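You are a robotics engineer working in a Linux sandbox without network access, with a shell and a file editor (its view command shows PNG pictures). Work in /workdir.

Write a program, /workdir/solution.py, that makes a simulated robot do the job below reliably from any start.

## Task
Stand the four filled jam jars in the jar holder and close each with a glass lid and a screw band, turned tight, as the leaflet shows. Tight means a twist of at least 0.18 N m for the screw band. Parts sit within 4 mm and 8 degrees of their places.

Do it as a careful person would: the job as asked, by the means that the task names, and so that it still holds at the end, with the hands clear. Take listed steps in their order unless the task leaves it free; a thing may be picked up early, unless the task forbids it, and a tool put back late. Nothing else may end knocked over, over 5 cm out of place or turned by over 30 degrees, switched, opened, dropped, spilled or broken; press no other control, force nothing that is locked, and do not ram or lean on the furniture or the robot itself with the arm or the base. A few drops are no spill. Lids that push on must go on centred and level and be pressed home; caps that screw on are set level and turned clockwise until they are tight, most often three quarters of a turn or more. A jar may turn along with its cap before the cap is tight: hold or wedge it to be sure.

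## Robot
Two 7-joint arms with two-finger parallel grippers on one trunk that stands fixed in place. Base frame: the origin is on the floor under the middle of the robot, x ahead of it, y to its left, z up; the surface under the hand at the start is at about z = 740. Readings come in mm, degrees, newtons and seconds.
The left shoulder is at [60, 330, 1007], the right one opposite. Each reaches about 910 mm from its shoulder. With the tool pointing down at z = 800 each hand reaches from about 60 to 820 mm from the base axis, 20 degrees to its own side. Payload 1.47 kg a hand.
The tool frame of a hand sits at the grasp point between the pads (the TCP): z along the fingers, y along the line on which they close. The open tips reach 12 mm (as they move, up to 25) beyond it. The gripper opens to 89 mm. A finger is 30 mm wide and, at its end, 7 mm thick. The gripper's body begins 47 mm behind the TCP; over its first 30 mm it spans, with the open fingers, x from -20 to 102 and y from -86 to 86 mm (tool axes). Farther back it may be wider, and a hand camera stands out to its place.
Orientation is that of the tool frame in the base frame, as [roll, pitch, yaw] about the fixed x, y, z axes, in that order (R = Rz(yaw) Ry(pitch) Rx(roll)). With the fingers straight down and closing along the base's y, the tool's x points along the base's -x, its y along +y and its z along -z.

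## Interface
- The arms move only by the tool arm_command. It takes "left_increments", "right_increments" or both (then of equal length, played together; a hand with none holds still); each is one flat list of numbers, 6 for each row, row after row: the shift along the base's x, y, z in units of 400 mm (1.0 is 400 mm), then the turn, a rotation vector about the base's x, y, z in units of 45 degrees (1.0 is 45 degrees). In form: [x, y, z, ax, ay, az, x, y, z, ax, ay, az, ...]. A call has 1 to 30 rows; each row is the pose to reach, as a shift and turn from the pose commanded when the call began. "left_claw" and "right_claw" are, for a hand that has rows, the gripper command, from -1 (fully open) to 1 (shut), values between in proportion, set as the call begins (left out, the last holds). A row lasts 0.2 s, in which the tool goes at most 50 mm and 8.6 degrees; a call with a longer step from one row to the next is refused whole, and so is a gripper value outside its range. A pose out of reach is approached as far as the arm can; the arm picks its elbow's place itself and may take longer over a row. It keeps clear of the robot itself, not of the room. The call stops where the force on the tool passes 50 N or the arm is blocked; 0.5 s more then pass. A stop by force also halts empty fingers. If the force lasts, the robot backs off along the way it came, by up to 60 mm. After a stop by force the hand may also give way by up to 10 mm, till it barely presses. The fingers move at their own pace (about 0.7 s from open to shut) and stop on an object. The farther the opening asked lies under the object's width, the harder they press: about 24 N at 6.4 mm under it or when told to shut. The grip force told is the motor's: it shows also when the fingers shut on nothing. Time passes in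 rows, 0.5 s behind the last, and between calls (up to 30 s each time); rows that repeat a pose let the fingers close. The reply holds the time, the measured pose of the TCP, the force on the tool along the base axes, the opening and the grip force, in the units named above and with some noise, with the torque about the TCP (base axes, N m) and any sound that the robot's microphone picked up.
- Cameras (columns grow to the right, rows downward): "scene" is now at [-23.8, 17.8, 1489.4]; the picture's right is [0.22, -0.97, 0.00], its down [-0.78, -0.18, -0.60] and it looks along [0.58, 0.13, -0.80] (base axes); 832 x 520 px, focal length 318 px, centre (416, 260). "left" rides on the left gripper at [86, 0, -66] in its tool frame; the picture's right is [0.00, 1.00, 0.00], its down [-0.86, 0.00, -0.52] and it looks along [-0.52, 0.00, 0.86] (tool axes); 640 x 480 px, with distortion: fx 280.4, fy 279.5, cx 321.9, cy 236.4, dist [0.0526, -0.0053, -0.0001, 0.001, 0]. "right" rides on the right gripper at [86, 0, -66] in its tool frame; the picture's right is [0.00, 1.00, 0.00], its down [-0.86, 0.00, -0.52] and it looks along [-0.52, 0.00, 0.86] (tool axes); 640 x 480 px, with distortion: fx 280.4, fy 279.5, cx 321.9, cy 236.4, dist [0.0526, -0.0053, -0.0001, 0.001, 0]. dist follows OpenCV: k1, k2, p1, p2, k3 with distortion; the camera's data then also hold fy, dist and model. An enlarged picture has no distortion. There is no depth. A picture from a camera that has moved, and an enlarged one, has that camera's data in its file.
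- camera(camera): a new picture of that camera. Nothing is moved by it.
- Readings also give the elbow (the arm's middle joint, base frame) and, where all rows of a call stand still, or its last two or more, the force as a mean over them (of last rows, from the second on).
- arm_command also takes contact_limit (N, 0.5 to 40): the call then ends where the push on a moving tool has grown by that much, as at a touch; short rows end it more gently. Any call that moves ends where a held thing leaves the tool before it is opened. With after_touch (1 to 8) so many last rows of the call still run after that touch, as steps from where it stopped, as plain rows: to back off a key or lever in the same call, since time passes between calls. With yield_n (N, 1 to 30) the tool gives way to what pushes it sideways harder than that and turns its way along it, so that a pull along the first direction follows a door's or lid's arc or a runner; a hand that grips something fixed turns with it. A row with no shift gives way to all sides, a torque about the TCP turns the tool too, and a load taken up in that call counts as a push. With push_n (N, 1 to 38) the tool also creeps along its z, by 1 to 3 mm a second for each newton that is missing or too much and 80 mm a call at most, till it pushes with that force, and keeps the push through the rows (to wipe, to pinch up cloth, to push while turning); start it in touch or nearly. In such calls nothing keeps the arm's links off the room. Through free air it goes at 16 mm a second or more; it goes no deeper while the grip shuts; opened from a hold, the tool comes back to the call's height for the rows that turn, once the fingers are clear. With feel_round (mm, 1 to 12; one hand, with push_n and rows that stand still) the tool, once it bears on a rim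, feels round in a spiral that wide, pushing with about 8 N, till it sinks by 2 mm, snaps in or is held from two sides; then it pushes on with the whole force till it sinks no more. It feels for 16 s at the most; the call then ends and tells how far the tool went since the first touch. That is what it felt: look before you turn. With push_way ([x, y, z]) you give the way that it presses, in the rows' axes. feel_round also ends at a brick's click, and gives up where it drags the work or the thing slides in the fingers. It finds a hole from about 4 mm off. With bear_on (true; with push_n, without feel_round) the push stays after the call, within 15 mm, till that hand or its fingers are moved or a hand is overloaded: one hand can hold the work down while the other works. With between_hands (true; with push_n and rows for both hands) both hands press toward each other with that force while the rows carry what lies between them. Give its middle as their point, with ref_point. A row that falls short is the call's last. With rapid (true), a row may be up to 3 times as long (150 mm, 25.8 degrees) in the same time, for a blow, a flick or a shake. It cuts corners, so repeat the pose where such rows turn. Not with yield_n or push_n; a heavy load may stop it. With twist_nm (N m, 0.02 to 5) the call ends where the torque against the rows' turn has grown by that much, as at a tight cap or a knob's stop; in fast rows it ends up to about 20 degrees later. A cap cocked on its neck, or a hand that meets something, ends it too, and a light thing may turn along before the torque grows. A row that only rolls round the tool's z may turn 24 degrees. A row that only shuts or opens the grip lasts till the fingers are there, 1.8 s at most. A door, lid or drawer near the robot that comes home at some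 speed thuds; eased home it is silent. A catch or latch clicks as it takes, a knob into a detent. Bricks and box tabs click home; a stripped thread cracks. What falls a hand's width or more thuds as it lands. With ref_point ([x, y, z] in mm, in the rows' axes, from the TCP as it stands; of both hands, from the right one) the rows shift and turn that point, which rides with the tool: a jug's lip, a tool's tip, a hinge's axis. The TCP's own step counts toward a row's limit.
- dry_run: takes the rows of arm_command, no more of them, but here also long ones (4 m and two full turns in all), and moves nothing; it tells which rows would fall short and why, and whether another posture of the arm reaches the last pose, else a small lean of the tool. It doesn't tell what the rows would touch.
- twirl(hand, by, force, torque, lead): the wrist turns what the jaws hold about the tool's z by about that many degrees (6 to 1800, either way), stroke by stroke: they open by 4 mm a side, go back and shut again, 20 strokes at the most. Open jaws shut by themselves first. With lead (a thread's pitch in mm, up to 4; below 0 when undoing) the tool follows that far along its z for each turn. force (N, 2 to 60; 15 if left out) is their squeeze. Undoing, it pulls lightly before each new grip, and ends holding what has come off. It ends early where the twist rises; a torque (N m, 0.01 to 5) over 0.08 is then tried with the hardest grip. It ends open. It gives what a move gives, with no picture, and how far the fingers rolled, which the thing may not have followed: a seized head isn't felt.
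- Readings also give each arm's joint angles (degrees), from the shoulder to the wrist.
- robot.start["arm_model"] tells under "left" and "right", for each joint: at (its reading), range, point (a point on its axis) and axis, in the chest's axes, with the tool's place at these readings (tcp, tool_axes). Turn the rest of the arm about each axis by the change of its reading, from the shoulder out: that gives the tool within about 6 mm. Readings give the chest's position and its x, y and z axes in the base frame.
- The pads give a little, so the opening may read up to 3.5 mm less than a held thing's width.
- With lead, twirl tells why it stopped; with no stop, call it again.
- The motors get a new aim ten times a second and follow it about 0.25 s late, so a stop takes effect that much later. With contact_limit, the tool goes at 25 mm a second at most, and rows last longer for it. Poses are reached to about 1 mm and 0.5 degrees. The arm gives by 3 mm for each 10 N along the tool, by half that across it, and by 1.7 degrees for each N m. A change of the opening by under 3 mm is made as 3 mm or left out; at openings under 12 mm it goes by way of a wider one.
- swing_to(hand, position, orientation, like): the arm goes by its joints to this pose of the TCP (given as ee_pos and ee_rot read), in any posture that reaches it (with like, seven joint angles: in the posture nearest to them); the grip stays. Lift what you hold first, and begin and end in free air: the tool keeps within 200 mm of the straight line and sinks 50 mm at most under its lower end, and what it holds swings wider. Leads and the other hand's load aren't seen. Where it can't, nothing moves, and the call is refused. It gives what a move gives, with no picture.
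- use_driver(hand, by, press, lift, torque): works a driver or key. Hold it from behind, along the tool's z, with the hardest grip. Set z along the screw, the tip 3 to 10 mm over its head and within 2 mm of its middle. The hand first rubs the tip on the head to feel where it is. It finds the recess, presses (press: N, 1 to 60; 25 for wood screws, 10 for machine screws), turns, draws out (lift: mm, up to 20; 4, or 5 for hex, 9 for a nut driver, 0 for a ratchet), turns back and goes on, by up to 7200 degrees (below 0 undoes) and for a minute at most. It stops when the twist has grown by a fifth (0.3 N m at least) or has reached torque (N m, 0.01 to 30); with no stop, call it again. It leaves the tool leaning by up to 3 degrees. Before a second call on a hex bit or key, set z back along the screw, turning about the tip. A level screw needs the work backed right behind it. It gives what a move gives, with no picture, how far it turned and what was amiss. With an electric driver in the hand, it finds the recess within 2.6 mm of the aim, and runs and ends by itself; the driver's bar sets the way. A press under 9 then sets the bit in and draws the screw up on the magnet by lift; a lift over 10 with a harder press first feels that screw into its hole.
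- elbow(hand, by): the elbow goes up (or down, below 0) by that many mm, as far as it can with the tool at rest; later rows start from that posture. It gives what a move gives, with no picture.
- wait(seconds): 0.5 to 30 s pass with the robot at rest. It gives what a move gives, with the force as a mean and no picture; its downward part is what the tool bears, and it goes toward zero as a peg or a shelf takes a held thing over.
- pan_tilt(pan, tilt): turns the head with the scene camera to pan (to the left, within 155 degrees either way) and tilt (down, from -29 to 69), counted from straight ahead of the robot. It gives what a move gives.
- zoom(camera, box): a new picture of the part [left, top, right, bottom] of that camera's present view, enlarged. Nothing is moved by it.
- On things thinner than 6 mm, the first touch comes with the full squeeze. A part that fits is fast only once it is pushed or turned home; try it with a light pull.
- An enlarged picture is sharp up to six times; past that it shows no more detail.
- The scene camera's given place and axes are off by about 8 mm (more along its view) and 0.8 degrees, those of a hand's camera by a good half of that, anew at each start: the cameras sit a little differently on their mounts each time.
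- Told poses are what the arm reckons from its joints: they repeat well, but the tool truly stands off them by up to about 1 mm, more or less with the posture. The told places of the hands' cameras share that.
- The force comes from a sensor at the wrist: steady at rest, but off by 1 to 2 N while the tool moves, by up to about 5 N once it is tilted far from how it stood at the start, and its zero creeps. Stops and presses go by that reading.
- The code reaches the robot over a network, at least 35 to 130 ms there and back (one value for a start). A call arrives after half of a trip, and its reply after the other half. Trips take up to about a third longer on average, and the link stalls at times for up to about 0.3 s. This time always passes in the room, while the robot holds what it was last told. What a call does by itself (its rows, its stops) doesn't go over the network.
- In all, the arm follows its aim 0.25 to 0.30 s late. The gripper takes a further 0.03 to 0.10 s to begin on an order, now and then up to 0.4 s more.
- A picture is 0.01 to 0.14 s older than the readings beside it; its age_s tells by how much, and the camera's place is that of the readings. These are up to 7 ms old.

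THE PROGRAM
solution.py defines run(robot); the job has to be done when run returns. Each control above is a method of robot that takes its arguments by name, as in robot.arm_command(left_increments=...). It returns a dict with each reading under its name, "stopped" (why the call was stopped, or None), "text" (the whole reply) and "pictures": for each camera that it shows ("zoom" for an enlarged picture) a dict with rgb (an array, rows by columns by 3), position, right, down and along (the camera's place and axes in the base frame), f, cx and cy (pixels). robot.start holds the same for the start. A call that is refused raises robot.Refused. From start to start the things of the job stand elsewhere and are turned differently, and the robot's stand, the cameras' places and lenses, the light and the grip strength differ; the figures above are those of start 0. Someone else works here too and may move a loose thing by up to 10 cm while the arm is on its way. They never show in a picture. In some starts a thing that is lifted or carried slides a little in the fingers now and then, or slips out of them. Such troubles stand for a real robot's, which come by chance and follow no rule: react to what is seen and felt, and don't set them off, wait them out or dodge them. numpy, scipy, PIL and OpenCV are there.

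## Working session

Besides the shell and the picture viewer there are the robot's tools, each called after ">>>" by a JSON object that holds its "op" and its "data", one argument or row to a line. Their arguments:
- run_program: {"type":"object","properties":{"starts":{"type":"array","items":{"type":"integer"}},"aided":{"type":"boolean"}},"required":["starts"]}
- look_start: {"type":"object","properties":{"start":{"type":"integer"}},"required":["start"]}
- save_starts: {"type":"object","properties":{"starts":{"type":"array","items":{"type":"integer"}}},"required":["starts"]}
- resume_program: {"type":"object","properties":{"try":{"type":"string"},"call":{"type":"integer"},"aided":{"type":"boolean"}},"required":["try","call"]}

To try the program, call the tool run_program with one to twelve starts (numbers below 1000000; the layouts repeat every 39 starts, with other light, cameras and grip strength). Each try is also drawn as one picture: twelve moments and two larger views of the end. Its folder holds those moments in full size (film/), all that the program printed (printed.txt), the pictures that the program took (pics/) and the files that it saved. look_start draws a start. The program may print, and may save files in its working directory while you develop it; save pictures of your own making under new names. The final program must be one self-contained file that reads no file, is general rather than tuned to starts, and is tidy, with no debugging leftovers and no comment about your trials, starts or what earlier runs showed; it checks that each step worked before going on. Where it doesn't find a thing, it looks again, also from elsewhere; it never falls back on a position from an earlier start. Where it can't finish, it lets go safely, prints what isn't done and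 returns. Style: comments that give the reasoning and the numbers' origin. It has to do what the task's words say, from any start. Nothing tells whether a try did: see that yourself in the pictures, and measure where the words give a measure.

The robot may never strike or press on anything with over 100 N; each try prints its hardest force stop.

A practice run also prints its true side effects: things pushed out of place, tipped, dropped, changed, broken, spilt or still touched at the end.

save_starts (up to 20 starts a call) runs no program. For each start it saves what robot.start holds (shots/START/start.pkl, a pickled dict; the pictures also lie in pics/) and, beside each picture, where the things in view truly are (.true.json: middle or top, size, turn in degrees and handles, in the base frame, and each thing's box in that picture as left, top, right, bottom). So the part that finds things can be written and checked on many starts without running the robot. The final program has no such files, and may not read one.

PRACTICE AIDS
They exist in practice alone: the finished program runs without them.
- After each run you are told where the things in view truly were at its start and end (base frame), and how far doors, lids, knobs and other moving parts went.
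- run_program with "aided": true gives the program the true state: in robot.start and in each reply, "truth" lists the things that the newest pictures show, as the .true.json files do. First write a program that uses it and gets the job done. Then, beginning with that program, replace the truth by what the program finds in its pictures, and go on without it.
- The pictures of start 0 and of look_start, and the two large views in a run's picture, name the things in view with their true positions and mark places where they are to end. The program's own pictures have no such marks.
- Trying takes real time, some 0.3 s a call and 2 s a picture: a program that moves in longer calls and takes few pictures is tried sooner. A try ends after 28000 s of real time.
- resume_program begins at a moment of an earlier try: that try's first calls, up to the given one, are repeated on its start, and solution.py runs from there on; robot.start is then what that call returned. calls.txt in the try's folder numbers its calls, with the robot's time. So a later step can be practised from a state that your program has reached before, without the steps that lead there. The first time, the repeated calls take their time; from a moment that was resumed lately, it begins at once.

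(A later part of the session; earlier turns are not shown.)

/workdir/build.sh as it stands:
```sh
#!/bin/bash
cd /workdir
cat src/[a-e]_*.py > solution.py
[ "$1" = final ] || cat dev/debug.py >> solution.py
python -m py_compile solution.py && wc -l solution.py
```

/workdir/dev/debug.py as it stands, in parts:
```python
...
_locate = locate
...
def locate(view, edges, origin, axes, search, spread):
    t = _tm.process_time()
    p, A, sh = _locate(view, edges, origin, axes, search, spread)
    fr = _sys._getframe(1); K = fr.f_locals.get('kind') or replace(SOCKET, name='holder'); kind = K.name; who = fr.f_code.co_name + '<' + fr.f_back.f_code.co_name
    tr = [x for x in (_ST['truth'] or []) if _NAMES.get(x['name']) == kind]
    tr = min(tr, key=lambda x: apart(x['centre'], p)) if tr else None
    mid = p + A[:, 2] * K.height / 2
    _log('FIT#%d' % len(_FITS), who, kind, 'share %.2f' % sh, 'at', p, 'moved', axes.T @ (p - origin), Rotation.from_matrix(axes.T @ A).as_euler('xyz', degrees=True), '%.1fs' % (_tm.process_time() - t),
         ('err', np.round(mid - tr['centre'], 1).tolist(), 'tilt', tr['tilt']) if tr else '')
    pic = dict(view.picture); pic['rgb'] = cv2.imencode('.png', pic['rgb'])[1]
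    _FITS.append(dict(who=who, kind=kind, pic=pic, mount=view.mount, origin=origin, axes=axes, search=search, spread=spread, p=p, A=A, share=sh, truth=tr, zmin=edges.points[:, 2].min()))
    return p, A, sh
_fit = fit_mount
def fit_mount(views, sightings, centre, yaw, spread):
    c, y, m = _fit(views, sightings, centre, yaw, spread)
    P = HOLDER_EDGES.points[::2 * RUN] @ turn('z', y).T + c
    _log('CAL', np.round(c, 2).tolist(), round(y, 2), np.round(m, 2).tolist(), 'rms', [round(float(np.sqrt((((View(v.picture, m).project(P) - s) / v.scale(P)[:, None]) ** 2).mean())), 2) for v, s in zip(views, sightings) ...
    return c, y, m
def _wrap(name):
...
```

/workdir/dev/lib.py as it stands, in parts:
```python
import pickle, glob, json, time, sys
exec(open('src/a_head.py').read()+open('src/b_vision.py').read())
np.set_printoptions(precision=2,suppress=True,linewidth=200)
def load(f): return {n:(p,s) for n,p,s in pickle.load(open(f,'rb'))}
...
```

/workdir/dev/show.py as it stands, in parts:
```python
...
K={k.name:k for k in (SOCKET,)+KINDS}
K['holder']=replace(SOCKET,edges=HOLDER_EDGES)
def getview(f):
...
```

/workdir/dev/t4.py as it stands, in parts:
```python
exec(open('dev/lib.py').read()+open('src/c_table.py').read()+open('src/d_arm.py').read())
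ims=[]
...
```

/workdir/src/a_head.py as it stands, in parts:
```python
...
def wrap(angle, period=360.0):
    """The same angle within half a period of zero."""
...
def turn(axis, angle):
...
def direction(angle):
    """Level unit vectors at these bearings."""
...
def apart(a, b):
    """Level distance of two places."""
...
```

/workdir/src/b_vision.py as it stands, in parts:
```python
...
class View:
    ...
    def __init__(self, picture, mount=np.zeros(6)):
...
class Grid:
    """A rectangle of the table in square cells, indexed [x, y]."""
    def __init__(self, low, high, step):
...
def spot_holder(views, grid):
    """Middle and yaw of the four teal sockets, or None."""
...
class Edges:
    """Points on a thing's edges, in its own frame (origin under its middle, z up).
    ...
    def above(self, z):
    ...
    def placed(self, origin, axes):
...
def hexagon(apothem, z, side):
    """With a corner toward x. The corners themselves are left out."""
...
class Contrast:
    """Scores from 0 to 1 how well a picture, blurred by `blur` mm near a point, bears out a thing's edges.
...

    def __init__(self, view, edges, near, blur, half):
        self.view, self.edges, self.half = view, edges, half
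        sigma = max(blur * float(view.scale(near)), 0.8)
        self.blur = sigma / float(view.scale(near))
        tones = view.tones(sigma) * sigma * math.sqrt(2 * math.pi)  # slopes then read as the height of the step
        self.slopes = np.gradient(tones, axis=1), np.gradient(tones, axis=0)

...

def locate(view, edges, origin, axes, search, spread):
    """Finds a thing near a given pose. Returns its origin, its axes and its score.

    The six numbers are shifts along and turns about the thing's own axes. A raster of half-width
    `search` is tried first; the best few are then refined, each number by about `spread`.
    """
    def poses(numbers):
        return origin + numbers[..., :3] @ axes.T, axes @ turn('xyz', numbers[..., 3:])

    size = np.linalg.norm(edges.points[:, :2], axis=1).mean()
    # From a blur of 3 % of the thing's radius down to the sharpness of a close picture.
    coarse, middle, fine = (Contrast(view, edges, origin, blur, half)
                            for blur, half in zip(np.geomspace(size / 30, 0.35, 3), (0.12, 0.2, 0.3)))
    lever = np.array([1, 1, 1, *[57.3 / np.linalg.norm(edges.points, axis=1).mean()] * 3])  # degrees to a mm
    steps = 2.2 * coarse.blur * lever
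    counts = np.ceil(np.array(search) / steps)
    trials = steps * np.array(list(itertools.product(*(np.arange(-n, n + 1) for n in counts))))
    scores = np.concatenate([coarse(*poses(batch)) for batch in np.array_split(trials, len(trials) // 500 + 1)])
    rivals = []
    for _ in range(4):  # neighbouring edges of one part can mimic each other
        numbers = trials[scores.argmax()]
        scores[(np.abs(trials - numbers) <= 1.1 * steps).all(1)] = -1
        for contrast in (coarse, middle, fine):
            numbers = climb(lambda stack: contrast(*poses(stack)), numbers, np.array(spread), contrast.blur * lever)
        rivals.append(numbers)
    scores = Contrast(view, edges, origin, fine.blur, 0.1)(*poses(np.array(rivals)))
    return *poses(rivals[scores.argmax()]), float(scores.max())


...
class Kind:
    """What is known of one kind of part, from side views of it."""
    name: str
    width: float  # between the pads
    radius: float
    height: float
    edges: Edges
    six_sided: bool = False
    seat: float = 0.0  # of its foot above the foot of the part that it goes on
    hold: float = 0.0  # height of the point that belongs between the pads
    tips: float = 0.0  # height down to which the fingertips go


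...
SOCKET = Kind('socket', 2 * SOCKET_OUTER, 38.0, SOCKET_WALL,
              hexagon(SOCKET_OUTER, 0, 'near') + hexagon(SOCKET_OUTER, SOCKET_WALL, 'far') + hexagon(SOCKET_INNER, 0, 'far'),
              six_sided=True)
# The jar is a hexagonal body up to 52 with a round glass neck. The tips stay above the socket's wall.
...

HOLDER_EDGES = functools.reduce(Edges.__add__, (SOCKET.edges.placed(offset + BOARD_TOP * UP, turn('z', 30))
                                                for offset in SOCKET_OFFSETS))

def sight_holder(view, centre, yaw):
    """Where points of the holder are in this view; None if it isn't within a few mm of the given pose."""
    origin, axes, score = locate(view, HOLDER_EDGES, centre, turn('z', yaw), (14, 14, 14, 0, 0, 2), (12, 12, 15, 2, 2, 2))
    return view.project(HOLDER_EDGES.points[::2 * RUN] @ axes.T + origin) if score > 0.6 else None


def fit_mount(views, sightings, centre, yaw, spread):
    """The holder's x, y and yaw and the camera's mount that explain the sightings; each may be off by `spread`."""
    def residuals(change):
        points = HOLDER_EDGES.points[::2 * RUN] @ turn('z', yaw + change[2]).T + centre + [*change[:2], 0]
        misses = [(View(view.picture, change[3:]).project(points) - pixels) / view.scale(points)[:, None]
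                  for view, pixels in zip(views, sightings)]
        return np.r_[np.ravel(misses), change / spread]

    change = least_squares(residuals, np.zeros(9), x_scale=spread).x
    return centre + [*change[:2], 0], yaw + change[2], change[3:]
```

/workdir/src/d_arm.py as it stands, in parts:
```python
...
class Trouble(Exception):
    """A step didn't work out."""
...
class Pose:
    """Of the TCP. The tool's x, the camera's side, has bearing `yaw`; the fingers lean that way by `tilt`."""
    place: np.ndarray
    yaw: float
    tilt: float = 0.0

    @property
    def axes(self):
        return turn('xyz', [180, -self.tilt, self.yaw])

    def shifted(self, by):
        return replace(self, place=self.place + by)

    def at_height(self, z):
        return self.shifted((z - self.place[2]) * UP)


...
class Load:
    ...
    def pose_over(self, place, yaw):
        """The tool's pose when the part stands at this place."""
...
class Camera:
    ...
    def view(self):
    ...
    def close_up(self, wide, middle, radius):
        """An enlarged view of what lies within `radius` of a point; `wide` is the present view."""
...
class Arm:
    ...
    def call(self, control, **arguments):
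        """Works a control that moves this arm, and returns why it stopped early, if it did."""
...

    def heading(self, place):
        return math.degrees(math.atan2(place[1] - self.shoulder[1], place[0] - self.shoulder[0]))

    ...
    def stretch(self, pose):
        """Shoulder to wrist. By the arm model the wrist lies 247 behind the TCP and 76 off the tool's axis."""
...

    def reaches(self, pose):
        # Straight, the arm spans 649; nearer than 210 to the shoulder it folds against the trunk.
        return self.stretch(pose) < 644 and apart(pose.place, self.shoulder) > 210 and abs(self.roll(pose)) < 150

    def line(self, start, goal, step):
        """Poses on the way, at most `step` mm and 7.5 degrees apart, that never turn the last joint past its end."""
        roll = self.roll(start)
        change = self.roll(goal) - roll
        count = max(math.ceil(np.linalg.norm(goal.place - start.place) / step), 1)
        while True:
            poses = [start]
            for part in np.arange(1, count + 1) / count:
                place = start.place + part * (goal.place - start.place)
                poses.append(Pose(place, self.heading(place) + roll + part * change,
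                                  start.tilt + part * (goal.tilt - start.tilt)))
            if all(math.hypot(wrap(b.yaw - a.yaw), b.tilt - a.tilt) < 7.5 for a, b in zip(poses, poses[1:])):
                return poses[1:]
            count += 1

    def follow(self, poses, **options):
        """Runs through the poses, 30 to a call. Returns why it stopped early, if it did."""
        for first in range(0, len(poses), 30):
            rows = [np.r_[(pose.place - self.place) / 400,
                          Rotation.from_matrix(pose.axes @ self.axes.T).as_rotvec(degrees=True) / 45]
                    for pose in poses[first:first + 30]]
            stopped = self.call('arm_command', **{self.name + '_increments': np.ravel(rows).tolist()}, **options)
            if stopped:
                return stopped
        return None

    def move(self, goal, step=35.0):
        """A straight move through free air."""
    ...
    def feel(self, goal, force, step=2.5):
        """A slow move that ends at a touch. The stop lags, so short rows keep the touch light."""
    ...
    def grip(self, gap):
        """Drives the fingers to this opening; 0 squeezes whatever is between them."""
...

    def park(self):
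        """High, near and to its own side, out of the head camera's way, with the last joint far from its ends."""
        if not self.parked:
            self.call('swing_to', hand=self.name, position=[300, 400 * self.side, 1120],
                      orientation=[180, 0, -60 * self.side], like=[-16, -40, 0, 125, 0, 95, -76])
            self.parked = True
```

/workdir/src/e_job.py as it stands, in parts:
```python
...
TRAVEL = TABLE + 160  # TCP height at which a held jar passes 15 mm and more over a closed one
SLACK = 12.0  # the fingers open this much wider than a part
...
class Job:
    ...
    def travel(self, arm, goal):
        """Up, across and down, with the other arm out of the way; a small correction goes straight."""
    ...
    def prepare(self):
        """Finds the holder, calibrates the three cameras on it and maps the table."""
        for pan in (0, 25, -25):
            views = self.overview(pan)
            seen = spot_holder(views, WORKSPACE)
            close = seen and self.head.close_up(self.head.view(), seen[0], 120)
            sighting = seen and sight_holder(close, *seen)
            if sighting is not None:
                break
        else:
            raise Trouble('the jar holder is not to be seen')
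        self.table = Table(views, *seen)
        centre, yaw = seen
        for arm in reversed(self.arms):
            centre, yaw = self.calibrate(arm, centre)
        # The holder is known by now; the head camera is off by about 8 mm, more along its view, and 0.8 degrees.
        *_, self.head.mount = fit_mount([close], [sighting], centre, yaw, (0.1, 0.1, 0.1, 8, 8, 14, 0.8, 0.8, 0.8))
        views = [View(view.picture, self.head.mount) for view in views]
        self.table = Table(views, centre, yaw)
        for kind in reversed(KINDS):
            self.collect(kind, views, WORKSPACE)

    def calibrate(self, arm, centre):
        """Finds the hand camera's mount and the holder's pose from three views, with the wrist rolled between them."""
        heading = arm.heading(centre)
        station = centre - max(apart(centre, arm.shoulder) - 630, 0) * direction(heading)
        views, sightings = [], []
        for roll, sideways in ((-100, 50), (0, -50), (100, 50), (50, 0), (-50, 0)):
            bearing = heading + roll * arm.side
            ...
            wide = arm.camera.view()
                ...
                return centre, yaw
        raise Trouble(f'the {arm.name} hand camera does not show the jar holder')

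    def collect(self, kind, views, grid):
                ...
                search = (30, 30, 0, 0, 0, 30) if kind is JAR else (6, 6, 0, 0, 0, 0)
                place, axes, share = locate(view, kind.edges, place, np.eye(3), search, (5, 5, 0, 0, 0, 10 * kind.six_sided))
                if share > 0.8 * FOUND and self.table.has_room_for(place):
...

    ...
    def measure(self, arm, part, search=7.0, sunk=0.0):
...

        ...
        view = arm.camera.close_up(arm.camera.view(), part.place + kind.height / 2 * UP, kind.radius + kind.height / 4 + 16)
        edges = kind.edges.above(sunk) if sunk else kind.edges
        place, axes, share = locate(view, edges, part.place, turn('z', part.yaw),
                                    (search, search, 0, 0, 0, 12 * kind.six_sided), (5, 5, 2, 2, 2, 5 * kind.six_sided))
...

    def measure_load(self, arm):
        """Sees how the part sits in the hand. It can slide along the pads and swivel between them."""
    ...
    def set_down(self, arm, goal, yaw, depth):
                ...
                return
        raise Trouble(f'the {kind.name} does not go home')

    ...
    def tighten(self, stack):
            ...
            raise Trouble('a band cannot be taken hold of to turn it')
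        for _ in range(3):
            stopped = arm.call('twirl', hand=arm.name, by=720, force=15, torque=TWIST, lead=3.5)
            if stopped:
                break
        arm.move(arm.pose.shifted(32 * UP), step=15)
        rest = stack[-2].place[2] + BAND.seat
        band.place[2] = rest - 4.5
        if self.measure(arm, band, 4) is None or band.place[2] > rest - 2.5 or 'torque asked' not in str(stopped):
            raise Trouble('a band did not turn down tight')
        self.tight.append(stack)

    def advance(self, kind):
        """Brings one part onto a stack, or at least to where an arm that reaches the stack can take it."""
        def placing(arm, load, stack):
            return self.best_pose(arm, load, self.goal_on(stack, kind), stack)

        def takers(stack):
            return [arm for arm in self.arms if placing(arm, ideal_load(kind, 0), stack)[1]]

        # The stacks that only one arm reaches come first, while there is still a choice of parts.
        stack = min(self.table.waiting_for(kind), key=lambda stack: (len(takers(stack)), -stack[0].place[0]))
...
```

```bash
cd /workdir && python - <<'E'
s=open('src/b_vision.py').read()
s=s.replace("""    def __init__(self, view, edges, near, blur, half):
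        self.view, self.edges, self.half = view, edges, half
""","""    def __init__(self, view, kind, near, blur, half):
        self.view, self.edges, self.half = view, kind.edges, half
""")
s=s.replace("""        self.slopes = np.gradient(tones, axis=1)""","""        if kind.by_hue:
            tones = 0.5 * (tones - tones[..., 1:2])
        self.slopes = np.gradient(tones, axis=1)""")
s=s.replace("def locate(view, edges, origin,","def locate(view, kind, origin,")
s=s.replace("np.linalg.norm(edges.points[:, :2], axis=1).mean()","np.linalg.norm(kind.edges.points[:, :2], axis=1).mean()").replace("57.3 / np.linalg.norm(edges.points,","57.3 / np.linalg.norm(kind.edges.points,")
s=s.replace("Contrast(view, edges, origin,","Contrast(view, kind, origin,")
s=s.replace("    six_sided: bool = False\n","    six_sided: bool = False\n    by_hue: bool = False  # its edges part two hues, so mere shading is to be ignored\n")
s=s.replace("hexagon(SOCKET_INNER, 0, 'far'),\n              six_sided=True)","hexagon(SOCKET_INNER, 0, 'far'),\n              six_sided=True, by_hue=True)")
s=s.replace("""HOLDER_EDGES = functools.reduce(Edges.__add__, (SOCKET.edges.placed(offset + BOARD_TOP * UP, turn('z', 30))
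                                                for offset in SOCKET_OFFSETS))""","""HOLDER = replace(SOCKET, name='holder', edges=functools.reduce(
    Edges.__add__, (SOCKET.edges.placed(offset + BOARD_TOP * UP, turn('z', 30)) for offset in SOCKET_OFFSETS)))""")
s=s.replace("locate(view, HOLDER_EDGES,","locate(view, HOLDER,").replace("HOLDER_EDGES","HOLDER.edges")
open('src/b_vision.py','w').write(s)
E
sed -i 's/HOLDER_EDGES/HOLDER/g' dev/t7.py; python dev/t7.py
```

```text
runs/013_start0 0.84>0.66 z+18 d0.4; 0.77>0.58 z-3 d0.0; 0.76>0.55 z-3 d0.0; 0.84>0.62 z-3 d0.0; 0.85>0.65 z-2 d0.0; 0.83>0.62 z-1 d0.0; 0.82>0.60 z-1 d0.1 0.3
runs/014_start1 0.84>0.64 z-0 d0.2; 0.75>0.56 z+6 d0.0; 0.70>0.55 z+5 d0.1; 0.82>0.60 z+6 d0.0; 0.79>0.59 z-6 d0.0; 0.79>0.58 z-7 d0.0; 0.78>0.55 z-6 d0.0 0.4
runs/014_start11 0.84>0.65 z+3 d0.8; 0.76>0.58 z+2 d0.0; 0.76>0.56 z+2 d0.0; 0.81>0.60 z+2 d0.0; 0.84>0.65 z-8 d0.0; 0.82>0.62 z-9 d0.0; 0.64>0.60 z-8 d0.0 0.4
runs/014_start18 0.84>0.65 z-0 d0.6; 0.78>0.60 z-5 d0.0; 0.79>0.58 z-4 d0.0; 0.84>0.64 z-5 d0.0; 0.81>0.62 z-2 d0.0; 0.76>0.57 z-2 d0.0; 0.79>0.57 z-2 d0.1 0.4
runs/014_start3 0.84>0.64 z-1 d0.1; 0.57>0.61 z-13 d0.0; 0.81>0.59 z-13 d0.0; 0.85>0.63 z-13 d0.0; 0.59>0.63 z-13 d0.0; 0.62>0.60 z-13 d0.0; 0.80>0.60 z+6 d0.0; 0.74>0.54 z+6 d0.0; 0.76>0.54 z+6 d0.1 0.4
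runs/014_start7 0.85>0.65 z-11 d0.2; 0.79>0.59 z+3 d0.0; 0.79>0.56 z+3 d0.0; 0.84>0.62 z+3 d0.0; 0.83>0.63 z+0 d0.1; 0.72>0.54 z+1 d0.1; 0.80>0.57 z+1 d0.0 0.4
runs/014_start8 0.83>0.64 z-9 d1.4; 0.55>0.56 z+12 d0.0; 0.60>0.54 z+12 d0.0; 0.60>0.58 z+12 d0.0; 0.59>0.55 z+12 d0.0; 0.59>0.54 z+12 d0.0 0.4
```

```bash
cd /workdir && sed -i 's/tones = 0.5 \* (tones - tones\[..., 1:2\])/tones = tones - tones[..., 1:2]/' src/b_vision.py && python dev/t7.py | cut -c1-200 | head -3; cat > dev/fk.py <<'E'
exec(open('dev/lib.py').read())
D=[pickle.load(open(f'shots/{s}/start.pkl','rb')) for s in range(20)]
M=D[0]['arm_model']['left']
def fk(q):
    P=np.array(M['point'],float);A=np.array(M['axis'],float);tcp=np.array(M['tcp'],float);T=np.array(M['tool_axes'],float)
    for i in range(7):
        R=Rotation.from_rotvec(A[i]*(q[i]-M['at'][i]),degrees=True).as_matrix()
        P[i+1:]=(P[i+1:]-P[i])@R.T+P[i];A[i+1:]=A[i+1:]@R.T;tcp=R@(tcp-P[i])+P[i];T=T@R.T
    return P+[0,0,1007],A,tcp+[0,0,1007],T
def ik(p,yaw,q0):
    def r(x):
        q=np.r_[x[0],x[1],0,x[2],0,x[3],x[4]];P,A,t,T=fk(q); return np.r_[t-p,100*(T.T-turn('xyz',[180,0,yaw])).ravel()]
    x=least_squares(r,q0).x; return np.r_[x[0],x[1],0,x[2],0,x[3],x[4]]
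def side(q):
    P,A,t,T=fk(q); return (P[3]+50*A[3])[1]+40
if __name__=='__main__':
    print('contact',side([62.8,-27.4,-40.0,127.3,-16.3,74.6,-132.4]),side([58,-26,-36,127,-14,74,-133]))
    for p in ((450,350,1100),(500,350,1100)):
        q=ik(p,0,[0,-15,110,90,0]);print(q)
        for s,d in enumerate(D):
            q0=np.array(d['left_joint angles']);y=[side(q0+(q-q0)*t) for t in np.linspace(0,1,40)]
            print(s,int(y[0]),int(max(y)-y[0]),end='; ')
        print()
E
python dev/fk.py
```

```text
runs/013_start0 0.84>0.79 z+18 d0.3; 0.77>0.72 z-3 d0.0; 0.76>0.69 z-3 d0.0; 0.84>0.76 z-3 d0.0; 0.85>0.78 z-2 d0.0; 0.83>0.76 z-1 d0.0; 0.82>0.74 z-1 d0.0 0.4
runs/014_start1 0.84>0.78 z-0 d0.3; 0.75>0.69 z+6 d0.1; 0.70>0.70 z+5 d0.1; 0.82>0.75 z+6 d0.0; 0.79>0.74 z-6 d0.0; 0.79>0.72 z-7 d0.0; 0.78>0.70 z-6 d0.0 0.3
runs/014_start11 0.84>0.79 z+3 d0.4; 0.76>0.71 z+1 d0.1; 0.76>0.70 z+2 d0.0; 0.81>0.75 z+2 d0.0; 0.84>0.78 z-8 d0.0; 0.82>0.76 z-9 d0.0; 0.64>0.74 z-8 d0.1 0.5
contact 516.5311121405196 506.7917531741163
[ -2.93 -16.69   0.   112.24   0.    84.45  -2.94]
0 359 58; 1 507 0; 2 564 0; 3 524 0; 4 434 0; 5 507 0; 6 429 2; 7 468 0; 8 536 2; 9 475 0; 10 289 128; 11 445 0; 12 512 0; 13 488 0; 14 512 0; 15 459 0; 16 432 6; 17 427 3; 18 497 0; 19 362 55; 
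[ -2.6   -7.1    0.   102.89   0.    84.21  -2.61]
0 359 61; 1 507 0; 2 564 0; 3 524 0; 4 434 0; 5 507 0; 6 429 0; 7 468 0; 8 536 0; 9 475 0; 10 289 130; 11 445 0; 12 512 0; 13 488 0; 14 512 0; 15 459 0; 16 432 0; 17 427 0; 18 497 0; 19 362 57; 
```

```bash
cd /workdir && python - <<'E'
s=open('src/b_vision.py').read()
s=s.replace("axes.T + origin) if score > 0.6 else None","axes.T + origin) if score > 0.55 else None")
s=s.replace('''    """The holder's x, y and yaw and the camera's mount that explain the sightings; each may be off by `spread`."""''','''    """The holder's x, y and yaw and the camera's mount that explain the sightings, and the miss that remains.

    Each of the nine numbers may be off by its `spread`.
    """''')
s=s.replace('''    change = least_squares(residuals, np.zeros(9), x_scale=spread).x
    return centre + [*change[:2], 0], yaw + change[2], change[3:]''','''    fit = least_squares(residuals, np.zeros(9), x_scale=spread)
    return centre + [*fit.x[:2], 0], yaw + fit.x[2], fit.x[3:], math.sqrt(np.mean(fit.fun[:-9] ** 2))''')
open('src/b_vision.py','w').write(s)

s=open('src/d_arm.py').read()
old=s[s.index("    def reaches(self, pose):"):s.index("    def follow(self")]
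new='''    def reaches(self, pose):
        # Straight, the arm spans 649. Within 210 of the shoulder it folds against its base, and
        # reaching inward to less than 360 it throws its elbow outward, where a wall may stand.
        nearest = 210 + np.clip(1.2 * self.side * (self.shoulder[1] - pose.place[1]), 0, 150)
        return self.stretch(pose) < 644 and apart(pose.place, self.shoulder) > nearest and abs(self.roll(pose)) < 150

    def line(self, start, goal, step):
        """Poses on the way, at most `step` mm and 7.5 degrees apart.

        The way curves round the shoulder, so it stays in reach, and it never rolls past the last joint's end.
        """
        ends = [(apart(pose.place, self.shoulder), self.heading(pose.place), pose.place[2], self.roll(pose), pose.tilt)
                for pose in (start, goal)]
        for count in itertools.count(2):
            poses = [Pose(self.shoulder + reach * direction(heading), heading + roll, tilt).at_height(z)
                     for reach, heading, z, roll, tilt in np.linspace(*ends, count)]
            if all(np.linalg.norm(b.place - a.place) < step and math.hypot(wrap(b.yaw - a.yaw), b.tilt - a.tilt) < 7.5
                   for a, b in zip(poses, poses[1:])):
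                return poses[1:]

'''
s=s.replace(old,new)
old=s[s.index("    def park(self):"):]
new='''    def park(self):
        """High and straight before the shoulder: out of the head camera's way, the elbow on top, the roll midway."""
        if not self.parked:
            stopped = self.call('swing_to', hand=self.name, position=[480, 350 * self.side, 1100],
                                orientation=[180, 0, 0], like=[-3, -11, 0, 107, 0, 84, -3])
            if stopped:
                raise Trouble(f'the {self.name} arm was {stopped}')
            self.parked = True
'''
s=s.replace(old,new)
s=s.replace('''    def heading(self, place):''','''    @property
    def force(self):
        return np.array(self.readings[self.name + '_ft_force'])

    def heading(self, place):''')
open('src/d_arm.py','w').write(s)

s=open('src/e_job.py').read()
s=s.replace("*_, self.head.mount = fit_mount([close], [sighting], centre, yaw, (0.1, 0.1, 0.1, 8, 8, 14, 0.8, 0.8, 0.8))","self.head.mount = fit_mount([close], [sighting], centre, yaw, (0.1, 0.1, 0.1, 8, 8, 14, 0.8, 0.8, 0.8))[2]")
old=s[s.index("        views, sightings = [], []"):s.index("        raise Trouble(f'the {arm.name} hand camera does not")]
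new='''        looks = []
        for roll, sideways in ((-100, 50), (0, -50), (100, 50), (50, 0), (-50, 0), (-100, -50)):
            bearing = heading + roll * arm.side
            self.travel(arm, Pose(station + sideways * direction(bearing + 90), bearing).at_height(TRAVEL))
            wide = arm.camera.view()
            seen = spot_holder([wide], Grid(centre - 180, centre + 180, 2.5))
            close = seen and arm.camera.close_up(wide, seen[0] + BOARD_TOP * UP, 105)
            sighting = seen and sight_holder(close, *seen)
            if sighting is None:
                continue
            for earlier in itertools.combinations(looks, 2):  # the mount is off by about 5 mm and 0.5 degrees
                *pose, mount, miss = fit_mount(*zip(*earlier, (close, sighting)), *seen, (20, 20, 5, 5, 5, 7, 0.5, 0.5, 0.5))
                if miss < 0.3:  # three true sightings agree to about 0.1 mm
                    arm.camera.mount = mount
                    return pose
            looks.append((close, sighting))
'''
s=s.replace(old,new)
s=s.replace("locate(view, kind.edges, place","locate(view, kind, place")
s=s.replace("""        edges = kind.edges.above(sunk) if sunk else kind.edges
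        place, axes, share = locate(view, edges, part.place,""","""        showing = replace(kind, edges=kind.edges.above(sunk)) if sunk else kind
        place, axes, share = locate(view, showing, part.place,""")
old=s[s.index("        for _ in range(4):\n            self.travel(arm, arm.load.pose_over(goal + (depth + 15)"):s.index("        raise Trouble(f'the {kind.name} does not go home')")]
new='''        for _ in range(3):
            self.travel(arm, arm.load.pose_over(goal + (depth + 15) * UP, yaw))
            self.measure_load(arm)
            arm.move(arm.load.pose_over(goal + (depth + 6) * UP, yaw), step=10)
            seated, unloaded = arm.load.pose_over(goal, yaw), arm.force
            for force in (5, 10, 15):  # sliding down a chamfer takes a few newtons
                arm.feel(seated.shifted(-8 * UP), force)  # deep enough that the arm's give can't swallow the touch
                short = arm.place[2] - seated.place[2]
                if not 1.5 < short < depth - 0.5:
                    break
                # On a chamfer the sideways force points to the middle.
                seated = seated.shifted(np.clip((arm.force - unloaded) * [0.5, 0.5, 0], -1, 1))
            if abs(arm.gap - kind.width) > 3.5:
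                raise Trouble(f'the {kind.name} is no longer held')
            if abs(short) < 3:
                arm.grip(kind.width + SLACK)
                arm.load = None
                arm.move(arm.pose.shifted((kind.height - kind.tips + 15) * UP), step=15)
                return
'''
s=s.replace(old,new)
open('src/e_job.py','w').write(s)

s=open('dev/debug.py').read()
s=s.replace("def locate(view, edges,","def locate(view, K,").replace("_locate(view, edges,","_locate(view, K,").replace("K = fr.f_locals.get('kind') or replace(SOCKET, name='holder'); ","edges = K.edges; ")
s=s.replace("c, y, m = _fit(","c, y, m, miss = _fit(").replace("return c, y, m","return c, y, m, miss").replace("HOLDER_EDGES","HOLDER.edges")
open('dev/debug.py','w').write(s)
E
sed -i "s/replace(SOCKET,edges=HOLDER_EDGES)/HOLDER/" dev/show.py; ./build.sh
```

```text
1093 solution.py
```

>>> {"op": "run_program", "data": {
  "starts": [1,3,8,2,4,5,9,15],
  "aided": true
}}

```text
start 1: the program ran to its end; ended at 574 s after 375 calls; force stops 0; side effects: none; picture: runs/017_start1/film.png
truly, at the start (base frame, mm): filled jam jar middle [425.0, 141.0, 777.0], turned 140.0 degrees; glass jar lid middle [564.0, -246.0, 748.0], turned -55.0 degrees; filled jam jar middle [633.0, 256.0, 777.0], turned -82.0 degrees; glass jar lid middle [651.0, -244.0, 748.0], turned -118.0 degrees; filled jam jar middle [666.0, 74.0, 777.0], turned 152.0 degrees; glass jar lid middle [424.0, -67.0, 748.0], turned -138.0 degrees; filled jam jar middle [484.0, 324.0, 777.0], turned 118.0 degrees; glass jar lid middle [718.0, -52.0, 748.0], turned -71.0 degrees; screw band middle [583.0, -342.0, 750.0], turned -40.0 degrees; screw band middle [315.0, -114.0, 750.0], turned 50.0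 degrees; screw band middle [289.0, -257.0, 750.0], turned -178.0 degrees; screw band middle [808.0, -325.0, 750.0], turned -84.0 degrees
truly, at the end (base frame, mm): filled jam jar middle [616.0, -111.0, 791.0], turned 150.0 degrees; glass jar lid middle [617.0, -19.0, 830.0], turned -35.0 degrees; filled jam jar middle [525.0, -111.0, 791.0], turned -90.0 degrees; glass jar lid middle [616.0, -111.0, 830.0], turned -89.0 degrees; filled jam jar middle [523.0, -19.0, 791.0], turned 89.0 degrees; glass jar lid middle [524.0, -111.0, 830.0], turned -178.0 degrees; filled jam jar middle [616.0, -19.0, 791.0], turned -149.0 degrees; glass jar lid middle [524.0, -20.0, 830.0], turned -77.0 degrees; screw band middle [616.0, -111.0, 827.0], turned -73.0 degrees; screw band middle [616.0, -19.0, 827.0], turned -34.0 degrees; screw band middle [525.0, -111.0, 827.0], turned 120.0 degrees; screw band middle [523.0, -19.0, 827.0], turned -138.0 degrees; sound rhubarb stick middle [537.0, -442.0, 757.0], turned 3.0 degrees; blemished rhubarb stick middle [537.0, -496.0, 757.0], turned -2.0 degrees; sound rhubarb stick middle [663.0, -442.0, 757.0], turned 0.0 degrees; sound rhubarb stick middle [537.0, -550.0, 757.0], turned 4.0 degrees
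4 of 4 jars are closed tight.

start 3: the program ran to its end; ended at 584 s after 385 calls; force stops 0; side effects: none; picture: runs/017_start3/film.png
truly, at the start (base frame, mm): filled jam jar middle [512.0, 244.0, 777.0], turned 18.0 degrees; glass jar lid middle [543.0, 146.0, 748.0], turned 45.0 degrees; filled jam jar middle [627.0, 214.0, 777.0], turned 6.0 degrees; glass jar lid middle [650.0, -243.0, 748.0], turned -4.0 degrees; filled jam jar middle [773.0, 23.0, 777.0], turned 61.0 degrees; glass jar lid middle [655.0, 130.0, 748.0], turned 46.0 degrees; filled jam jar middle [738.0, 259.0, 777.0], turned 62.0 degrees; glass jar lid middle [783.0, 140.0, 748.0], turned 55.0 degrees; screw band middle [574.0, -272.0, 750.0], turned -100.0 degrees; screw band middle [489.0, -27.0, 750.0], turned -127.0 degrees; screw band middle [775.0, -221.0, 750.0], turned -84.0 degrees; screw band middle [759.0, -127.0, 750.0], turned 55.0 degrees; sound rhubarb stick middle [587.0, -392.0, 757.0], turned 3.0 degrees; blemished rhubarb stick middle [587.0, -446.0, 757.0], turned -2.0 degrees
truly, at the end (base frame, mm): filled jam jar middle [666.0, -61.0, 791.0], turned 31.0 degrees; glass jar lid middle [666.0, 31.0, 830.0], turned 41.0 degrees; filled jam jar middle [574.0, 32.0, 791.0], turned -30.0 degrees; glass jar lid middle [667.0, -61.0, 830.0], turned 28.0 degrees; filled jam jar middle [574.0, -61.0, 791.0], turned 91.0 degrees; glass jar lid middle [574.0, 31.0, 830.0], turned 50.0 degrees; filled jam jar middle [666.0, 31.0, 791.0], turned 30.0 degrees; glass jar lid middle [575.0, -62.0, 830.0], turned 49.0 degrees; screw band middle [666.0, -61.0, 827.0], turned -163.0 degrees; screw band middle [666.0, 31.0, 827.0], turned 171.0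 degrees; screw band middle [574.0, 32.0, 827.0], turned -174.0 degrees; screw band middle [574.0, -61.0, 827.0], turned -20.0 degrees; sound rhubarb stick middle [587.0, -392.0, 757.0], turned 3.0 degrees; blemished rhubarb stick middle [587.0, -446.0, 757.0], turned -2.0 degrees; sound rhubarb stick middle [587.0, -500.0, 757.0], turned 4.0 degrees; sound rhubarb stick middle [587.0, -554.0, 757.0], turned -3.0 degrees
4 of 4 jars are closed tight.

start 8: the program ran to its end; ended at 465 s after 311 calls; force stops 0; side effects: none; picture: runs/017_start8/film.png
truly, at the start (base frame, mm): filled jam jar middle [616.0, 230.0, 777.0], turned -78.0 degrees; glass jar lid middle [912.0, -244.0, 748.0], turned -115.0 degrees; filled jam jar middle [457.0, 141.0, 777.0], turned -81.0 degrees; glass jar lid middle [608.0, -197.0, 748.0], turned -147.0 degrees; filled jam jar middle [708.0, 176.0, 777.0], turned -98.0 degrees; glass jar lid middle [473.0, -124.0, 748.0], turned -13.0 degrees; filled jam jar middle [749.0, 333.0, 777.0], turned 22.0 degrees; glass jar lid middle [785.0, 5.0, 748.0], turned 151.0 degrees; screw band middle [436.0, -39.0, 750.0], turned -133.0 degrees; screw band middle [598.0, -278.0, 750.0], turned 62.0 degrees; screw band middle [487.0, -290.0, 750.0], turned 108.0 degrees; screw band middle [769.0, -176.0, 750.0], turned -70.0 degrees; sound rhubarb stick middle [587.0, -392.0, 757.0], turned 3.0 degrees; blemished rhubarb stick middle [587.0, -446.0, 757.0], turned -2.0 degrees; sound rhubarb stick middle [587.0, -500.0, 757.0], turned 4.0 degrees; sound rhubarb stick middle [713.0, -392.0, 757.0], turned 0.0 degrees
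truly, at the end (base frame, mm): filled jam jar middle [666.0, 31.0, 791.0], turned -151.0 degrees; glass jar lid middle [912.0, -244.0, 748.0], turned -115.0 degrees; filled jam jar middle [666.0, -60.0, 791.0], turned -31.0 degrees; glass jar lid middle [666.0, 31.0, 830.0], turned -131.0 degrees; filled jam jar middle [574.0, -62.0, 791.0], turned -90.0 degrees; glass jar lid middle [667.0, -61.0, 830.0], turned -47.0 degrees; filled jam jar middle [574.0, 31.0, 791.0], turned 28.0 degrees; glass jar lid middle [574.0, 31.0, 830.0], turned 159.0 degrees; screw band middle [666.0, 31.0, 827.0], turned 126.0 degrees; screw band middle [666.0, -60.0, 827.0], turned -8.0 degrees; screw band middle [574.0, 31.0, 827.0], turned 37.0 degrees; screw band middle [769.0, -176.0, 750.0], turned -70.0 degrees; sound rhubarb stick middle [587.0, -392.0, 757.0], turned 3.0 degrees; blemished rhubarb stick middle [587.0, -446.0, 757.0], turned -2.0 degrees; sound rhubarb stick middle [587.0, -500.0, 757.0], turned 4.0 degrees; sound rhubarb stick middle [587.0, -554.0, 757.0], turned -3.0 degrees
Trying again: no hand gets at the remaining lids.
Trying again: no hand gets at the remaining lids.
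Trying again: no hand gets at the remaining lids.
Trying again: no hand gets at the remaining lids.
Trying again: no hand gets at the remaining lids.
Trying again: no hand gets at the remaining lids.
3 of 4 jars are closed tight.

start 2: the program ran to its end; ended at 574 s after 385 calls; force stops 0; side effects: none; picture: runs/017_start2/film.png
truly, at the start (base frame, mm): filled jam jar middle [337.0, 245.0, 777.0], turned -170.0 degrees; glass jar lid middle [394.0, -19.0, 748.0], turned 92.0 degrees; filled jam jar middle [507.0, 268.0, 777.0], turned 8.0 degrees; glass jar lid middle [728.0, 112.0, 748.0], turned -112.0 degrees; filled jam jar middle [641.0, 293.0, 777.0], turned -86.0 degrees; glass jar lid middle [565.0, -65.0, 748.0], turned -28.0 degrees; filled jam jar middle [699.0, 390.0, 777.0], turned 92.0 degrees; glass jar lid middle [398.0, 63.0, 748.0], turned 82.0 degrees; screw band middle [621.0, -142.0, 750.0], turned -169.0 degrees; screw band middle [471.0, -145.0, 750.0], turned -44.0 degrees; screw band middle [809.0, -158.0, 750.0], turned -10.0 degrees; screw band middle [723.0, -90.0, 750.0], turned 138.0 degrees; sound rhubarb stick middle [537.0, -292.0, 757.0], turned 3.0 degrees; blemished rhubarb stick middle [537.0, -346.0, 757.0], turned -2.0 degrees
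truly, at the end (base frame, mm): filled jam jar middle [525.0, 39.0, 791.0], turned 150.0 degrees; glass jar lid middle [616.0, 39.0, 830.0], turned 155.0 degrees; filled jam jar middle [525.0, 130.0, 791.0], turned -30.0 degrees; glass jar lid middle [525.0, 130.0, 830.0], turned -86.0 degrees; filled jam jar middle [616.0, 131.0, 791.0], turned -89.0 degrees; glass jar lid middle [525.0, 38.0, 830.0], turned -7.0 degrees; filled jam jar middle [616.0, 39.0, 791.0], turned 89.0 degrees; glass jar lid middle [616.0, 130.0, 830.0], turned 57.0 degrees; screw band middle [616.0, 39.0, 827.0], turned 113.0 degrees; screw band middle [616.0, 131.0, 827.0], turned -127.0 degrees; screw band middle [525.0, 131.0, 827.0], turned -170.0 degrees; screw band middle [525.0, 39.0, 827.0], turned 42.0 degrees; blemished rhubarb stick middle [537.0, -346.0, 757.0], turned -2.0 degrees; sound rhubarb stick middle [537.0, -400.0, 757.0], turned 3.0 degrees; sound rhubarb stick middle [537.0, -292.0, 757.0], turned 3.0 degrees; sound rhubarb stick middle [537.0, -454.0, 757.0], turned -3.0 degrees
4 of 4 jars are closed tight.

start 4: the program ran to its end; ended at 598 s after 407 calls; force stops 0; side effects: none; picture: runs/017_start4/film.png
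truly, at the start (base frame, mm): filled jam jar middle [480.0, 123.0, 777.0], turned 118.0 degrees; glass jar lid middle [578.0, -235.0, 748.0], turned 49.0 degrees; filled jam jar middle [698.0, 182.0, 777.0], turned -35.0 degrees; glass jar lid middle [380.0, -6.0, 748.0], turned -50.0 degrees; filled jam jar middle [724.0, -153.0, 777.0], turned 77.0 degrees; glass jar lid middle [795.0, -407.0, 748.0], turned 21.0 degrees; filled jam jar middle [663.0, 272.0, 777.0], turned 4.0 degrees; glass jar lid middle [689.0, -291.0, 748.0], turned 163.0 degrees; screw band middle [417.0, -115.0, 750.0], turned -99.0 degrees; screw band middle [485.0, -247.0, 750.0], turned -23.0 degrees; screw band middle [290.0, -268.0, 750.0], turned -120.0 degrees; screw band middle [715.0, -14.0, 750.0], turned -165.0 degrees; sound rhubarb stick middle [537.0, -442.0, 757.0], turned 3.0 degrees; blemished rhubarb stick middle [537.0, -496.0, 757.0], turned -2.0 degrees; sound rhubarb stick middle [663.0, -442.0, 757.0], turned 0.0 degrees; sound rhubarb stick middle [663.0, -496.0, 757.0], turned 3.0 degrees
truly, at the end (base frame, mm): filled jam jar middle [616.0, -111.0, 791.0], turned 149.0 degrees; glass jar lid middle [617.0, -18.0, 830.0], turned 70.0 degrees; filled jam jar middle [524.0, -111.0, 791.0], turned -32.0 degrees; glass jar lid middle [524.0, -19.0, 830.0], turned -81.0 degrees; filled jam jar middle [617.0, -19.0, 791.0], turned -151.0 degrees; glass jar lid middle [524.0, -112.0, 830.0], turned 51.0 degrees; filled jam jar middle [524.0, -19.0, 791.0], turned -29.0 degrees; glass jar lid middle [615.0, -110.0, 830.0], turned -167.0 degrees; screw band middle [617.0, -19.0, 827.0], turned 126.0 degrees; screw band middle [616.0, -111.0, 827.0], turned -114.0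 degrees; screw band middle [524.0, -19.0, 827.0], turned 172.0 degrees; screw band middle [524.0, -111.0, 827.0], turned -164.0 degrees; sound rhubarb stick middle [537.0, -442.0, 757.0], turned 3.0 degrees; blemished rhubarb stick middle [537.0, -496.0, 757.0], turned -2.0 degrees; sound rhubarb stick middle [663.0, -442.0, 757.0], turned 0.0 degrees; sound rhubarb stick middle [537.0, -550.0, 757.0], turned 4.0 degrees
4 of 4 jars are closed tight.

start 5: the program ran to its end; ended at 580 s after 388 calls; force stops 0; side effects: none; picture: runs/017_start5/film.png
truly, at the start (base frame, mm): filled jam jar middle [413.0, 166.0, 777.0], turned 11.0 degrees; glass jar lid middle [722.0, -102.0, 748.0], turned 130.0 degrees; filled jam jar middle [338.0, 307.0, 777.0], turned 43.0 degrees; glass jar lid middle [714.0, 72.0, 748.0], turned -34.0 degrees; filled jam jar middle [647.0, 187.0, 777.0], turned 137.0 degrees; glass jar lid middle [541.0, -189.0, 748.0], turned -53.0 degrees; filled jam jar middle [693.0, 364.0, 777.0], turned -120.0 degrees; glass jar lid middle [436.0, -118.0, 748.0], turned 53.0 degrees; screw band middle [352.0, -180.0, 750.0], turned 64.0 degrees; screw band middle [373.0, 41.0, 750.0], turned 149.0 degrees; screw band middle [710.0, -254.0, 750.0], turned -123.0 degrees; screw band middle [483.0, -291.0, 750.0], turned -121.0 degrees; sound rhubarb stick middle [537.0, -392.0, 757.0], turned 3.0 degrees; blemished rhubarb stick middle [537.0, -446.0, 757.0], turned -2.0 degrees; sound rhubarb stick middle [663.0, -392.0, 757.0], turned 0.0 degrees
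truly, at the end (base frame, mm): filled jam jar middle [616.0, -61.0, 791.0], turned -32.0 degrees; glass jar lid middle [523.0, 32.0, 830.0], turned 168.0 degrees; filled jam jar middle [525.0, -61.0, 791.0], turned -30.0 degrees; glass jar lid middle [525.0, -61.0, 830.0], turned -38.0 degrees; filled jam jar middle [524.0, 31.0, 791.0], turned 92.0 degrees; glass jar lid middle [616.0, -60.0, 830.0], turned -30.0 degrees; filled jam jar middle [615.0, 31.0, 791.0], turned -90.0 degrees; glass jar lid middle [616.0, 31.0, 830.0], turned 55.0 degrees; screw band middle [616.0, -61.0, 827.0], turned -29.0 degrees; screw band middle [615.0, 31.0, 827.0], turned 61.0 degrees; screw band middle [524.0, 31.0, 827.0], turned -172.0 degrees; screw band middle [525.0, -61.0, 827.0], turned -164.0 degrees; sound rhubarb stick middle [537.0, -392.0, 757.0], turned 3.0 degrees; blemished rhubarb stick middle [537.0, -446.0, 757.0], turned -2.0 degrees; sound rhubarb stick middle [537.0, -500.0, 757.0], turned 4.0 degrees; sound rhubarb stick middle [663.0, -392.0, 757.0], turned 0.0 degrees
4 of 4 jars are closed tight.

start 9: the program ran to its end; ended at 538 s after 387 calls; force stops 0; side effects: none; picture: runs/017_start9/film.png
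truly, at the start (base frame, mm): filled jam jar middle [654.0, 246.0, 777.0], turned 104.0 degrees; glass jar lid middle [724.0, 8.0, 748.0], turned -66.0 degrees; filled jam jar middle [347.0, 331.0, 777.0], turned 72.0 degrees; glass jar lid middle [413.0, -231.0, 748.0], turned -114.0 degrees; filled jam jar middle [578.0, 374.0, 777.0], turned 47.0 degrees; glass jar lid middle [686.0, -112.0, 748.0], turned 39.0 degrees; filled jam jar middle [414.0, 28.0, 777.0], turned -124.0 degrees; glass jar lid middle [718.0, 136.0, 748.0], turned 38.0 degrees; screw band middle [545.0, -220.0, 750.0], turned 42.0 degrees; screw band middle [322.0, 25.0, 750.0], turned -10.0 degrees; screw band middle [698.0, -245.0, 750.0], turned -16.0 degrees; screw band middle [789.0, -228.0, 750.0], turned 142.0 degrees; sound rhubarb stick middle [537.0, -342.0, 757.0], turned 3.0 degrees; blemished rhubarb stick middle [537.0, -396.0, 757.0], turned -2.0 degrees; sound rhubarb stick middle [663.0, -342.0, 757.0], turned 0.0 degrees; sound rhubarb stick middle [537.0, -450.0, 757.0], turned 4.0 degrees
truly, at the end (base frame, mm): filled jam jar middle [616.0, 81.0, 791.0], turned 89.0 degrees; glass jar lid middle [724.0, 8.0, 748.0], turned -66.0 degrees; filled jam jar middle [509.0, 419.0, 766.0], turned 20.0 degrees; glass jar lid middle [617.0, -11.0, 830.0], turned -119.0 degrees; filled jam jar middle [616.0, -11.0, 791.0], turned 28.0 degrees; glass jar lid middle [524.0, -11.0, 830.0], turned 54.0 degrees; filled jam jar middle [524.0, -10.0, 791.0], turned -150.0 degrees; glass jar lid middle [616.0, 82.0, 830.0], turned 28.0 degrees; screw band middle [616.0, -11.0, 827.0], turned -76.0 degrees; screw band middle [616.0, 81.0, 827.0], turned -128.0 degrees; screw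 band middle [524.0, -10.0, 827.0], turned -77.0 degrees; screw band middle [789.0, -228.0, 750.0], turned 142.0 degrees; sound rhubarb stick middle [537.0, -342.0, 757.0], turned 3.0 degrees; blemished rhubarb stick middle [537.0, -396.0, 757.0], turned -2.0 degrees; sound rhubarb stick middle [537.0, -450.0, 757.0], turned 4.0 degrees; sound rhubarb stick middle [537.0, -504.0, 757.0], turned -3.0 degrees
Trying again: the left arm was stopped in row 5 (left hand): the held thing left the tool; the commanded pose is now the measured one.
Trying again: the fingers met something beside a jar.
Trying again: the fingers met something beside a jar.
Trying again: the fingers met something beside a jar.
Trying again: the fingers met something beside a jar.
Trying again: the fingers met something beside a jar.
3 of 4 jars are closed tight.

start 15: the program ran to its end; ended at 607 s after 420 calls; force stops 0; side effects: none; picture: runs/017_start15/film.png
truly, at the start (base frame, mm): filled jam jar middle [715.0, 76.0, 777.0], turned 150.0 degrees; glass jar lid middle [443.0, -313.0, 748.0], turned 0.0 degrees; filled jam jar middle [612.0, 118.0, 777.0], turned 17.0 degrees; glass jar lid middle [444.0, -249.0, 748.0], turned -94.0 degrees; filled jam jar middle [482.0, 88.0, 777.0], turned -47.0 degrees; glass jar lid middle [832.0, -333.0, 748.0], turned -36.0 degrees; filled jam jar middle [697.0, 249.0, 777.0], turned -102.0 degrees; glass jar lid middle [591.0, -360.0, 748.0], turned -98.0 degrees; screw band middle [641.0, -278.0, 750.0], turned 97.0 degrees; screw band middle [407.0, -41.0, 750.0], turned 110.0 degrees; screw band middle [750.0, -319.0, 750.0], turned -106.0 degrees; screw band middle [726.0, -17.0, 750.0], turned 58.0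 degrees; sound rhubarb stick middle [537.0, -442.0, 757.0], turned 3.0 degrees; blemished rhubarb stick middle [537.0, -496.0, 757.0], turned -2.0 degrees
truly, at the end (base frame, mm): filled jam jar middle [523.0, -18.0, 791.0], turned 90.0 degrees; glass jar lid middle [616.0, -17.0, 830.0], turned 54.0 degrees; filled jam jar middle [616.0, -18.0, 791.0], turned -30.0 degrees; glass jar lid middle [616.0, -110.0, 830.0], turned -85.0 degrees; filled jam jar middle [616.0, -110.0, 791.0], turned -31.0 degrees; glass jar lid middle [524.0, -19.0, 830.0], turned -1.0 degrees; filled jam jar middle [524.0, -111.0, 791.0], turned 149.0 degrees; glass jar lid middle [525.0, -111.0, 830.0], turned -90.0 degrees; screw band middle [616.0, -111.0, 827.0], turned 28.0 degrees; screw band middle [524.0, -111.0, 827.0], turned -8.0 degrees; screw band middle [616.0, -18.0, 827.0], turned -159.0 degrees; screw band middle [523.0, -18.0, 827.0], turned -49.0 degrees; sound rhubarb stick middle [537.0, -442.0, 757.0], turned 3.0 degrees; blemished rhubarb stick middle [537.0, -496.0, 757.0], turned -2.0 degrees; sound rhubarb stick middle [663.0, -442.0, 757.0], turned 0.0 degrees; sound rhubarb stick middle [537.0, -550.0, 757.0], turned 4.0 degrees
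Trying again: the lid does not go home.
4 of 4 jars are closed tight.
```

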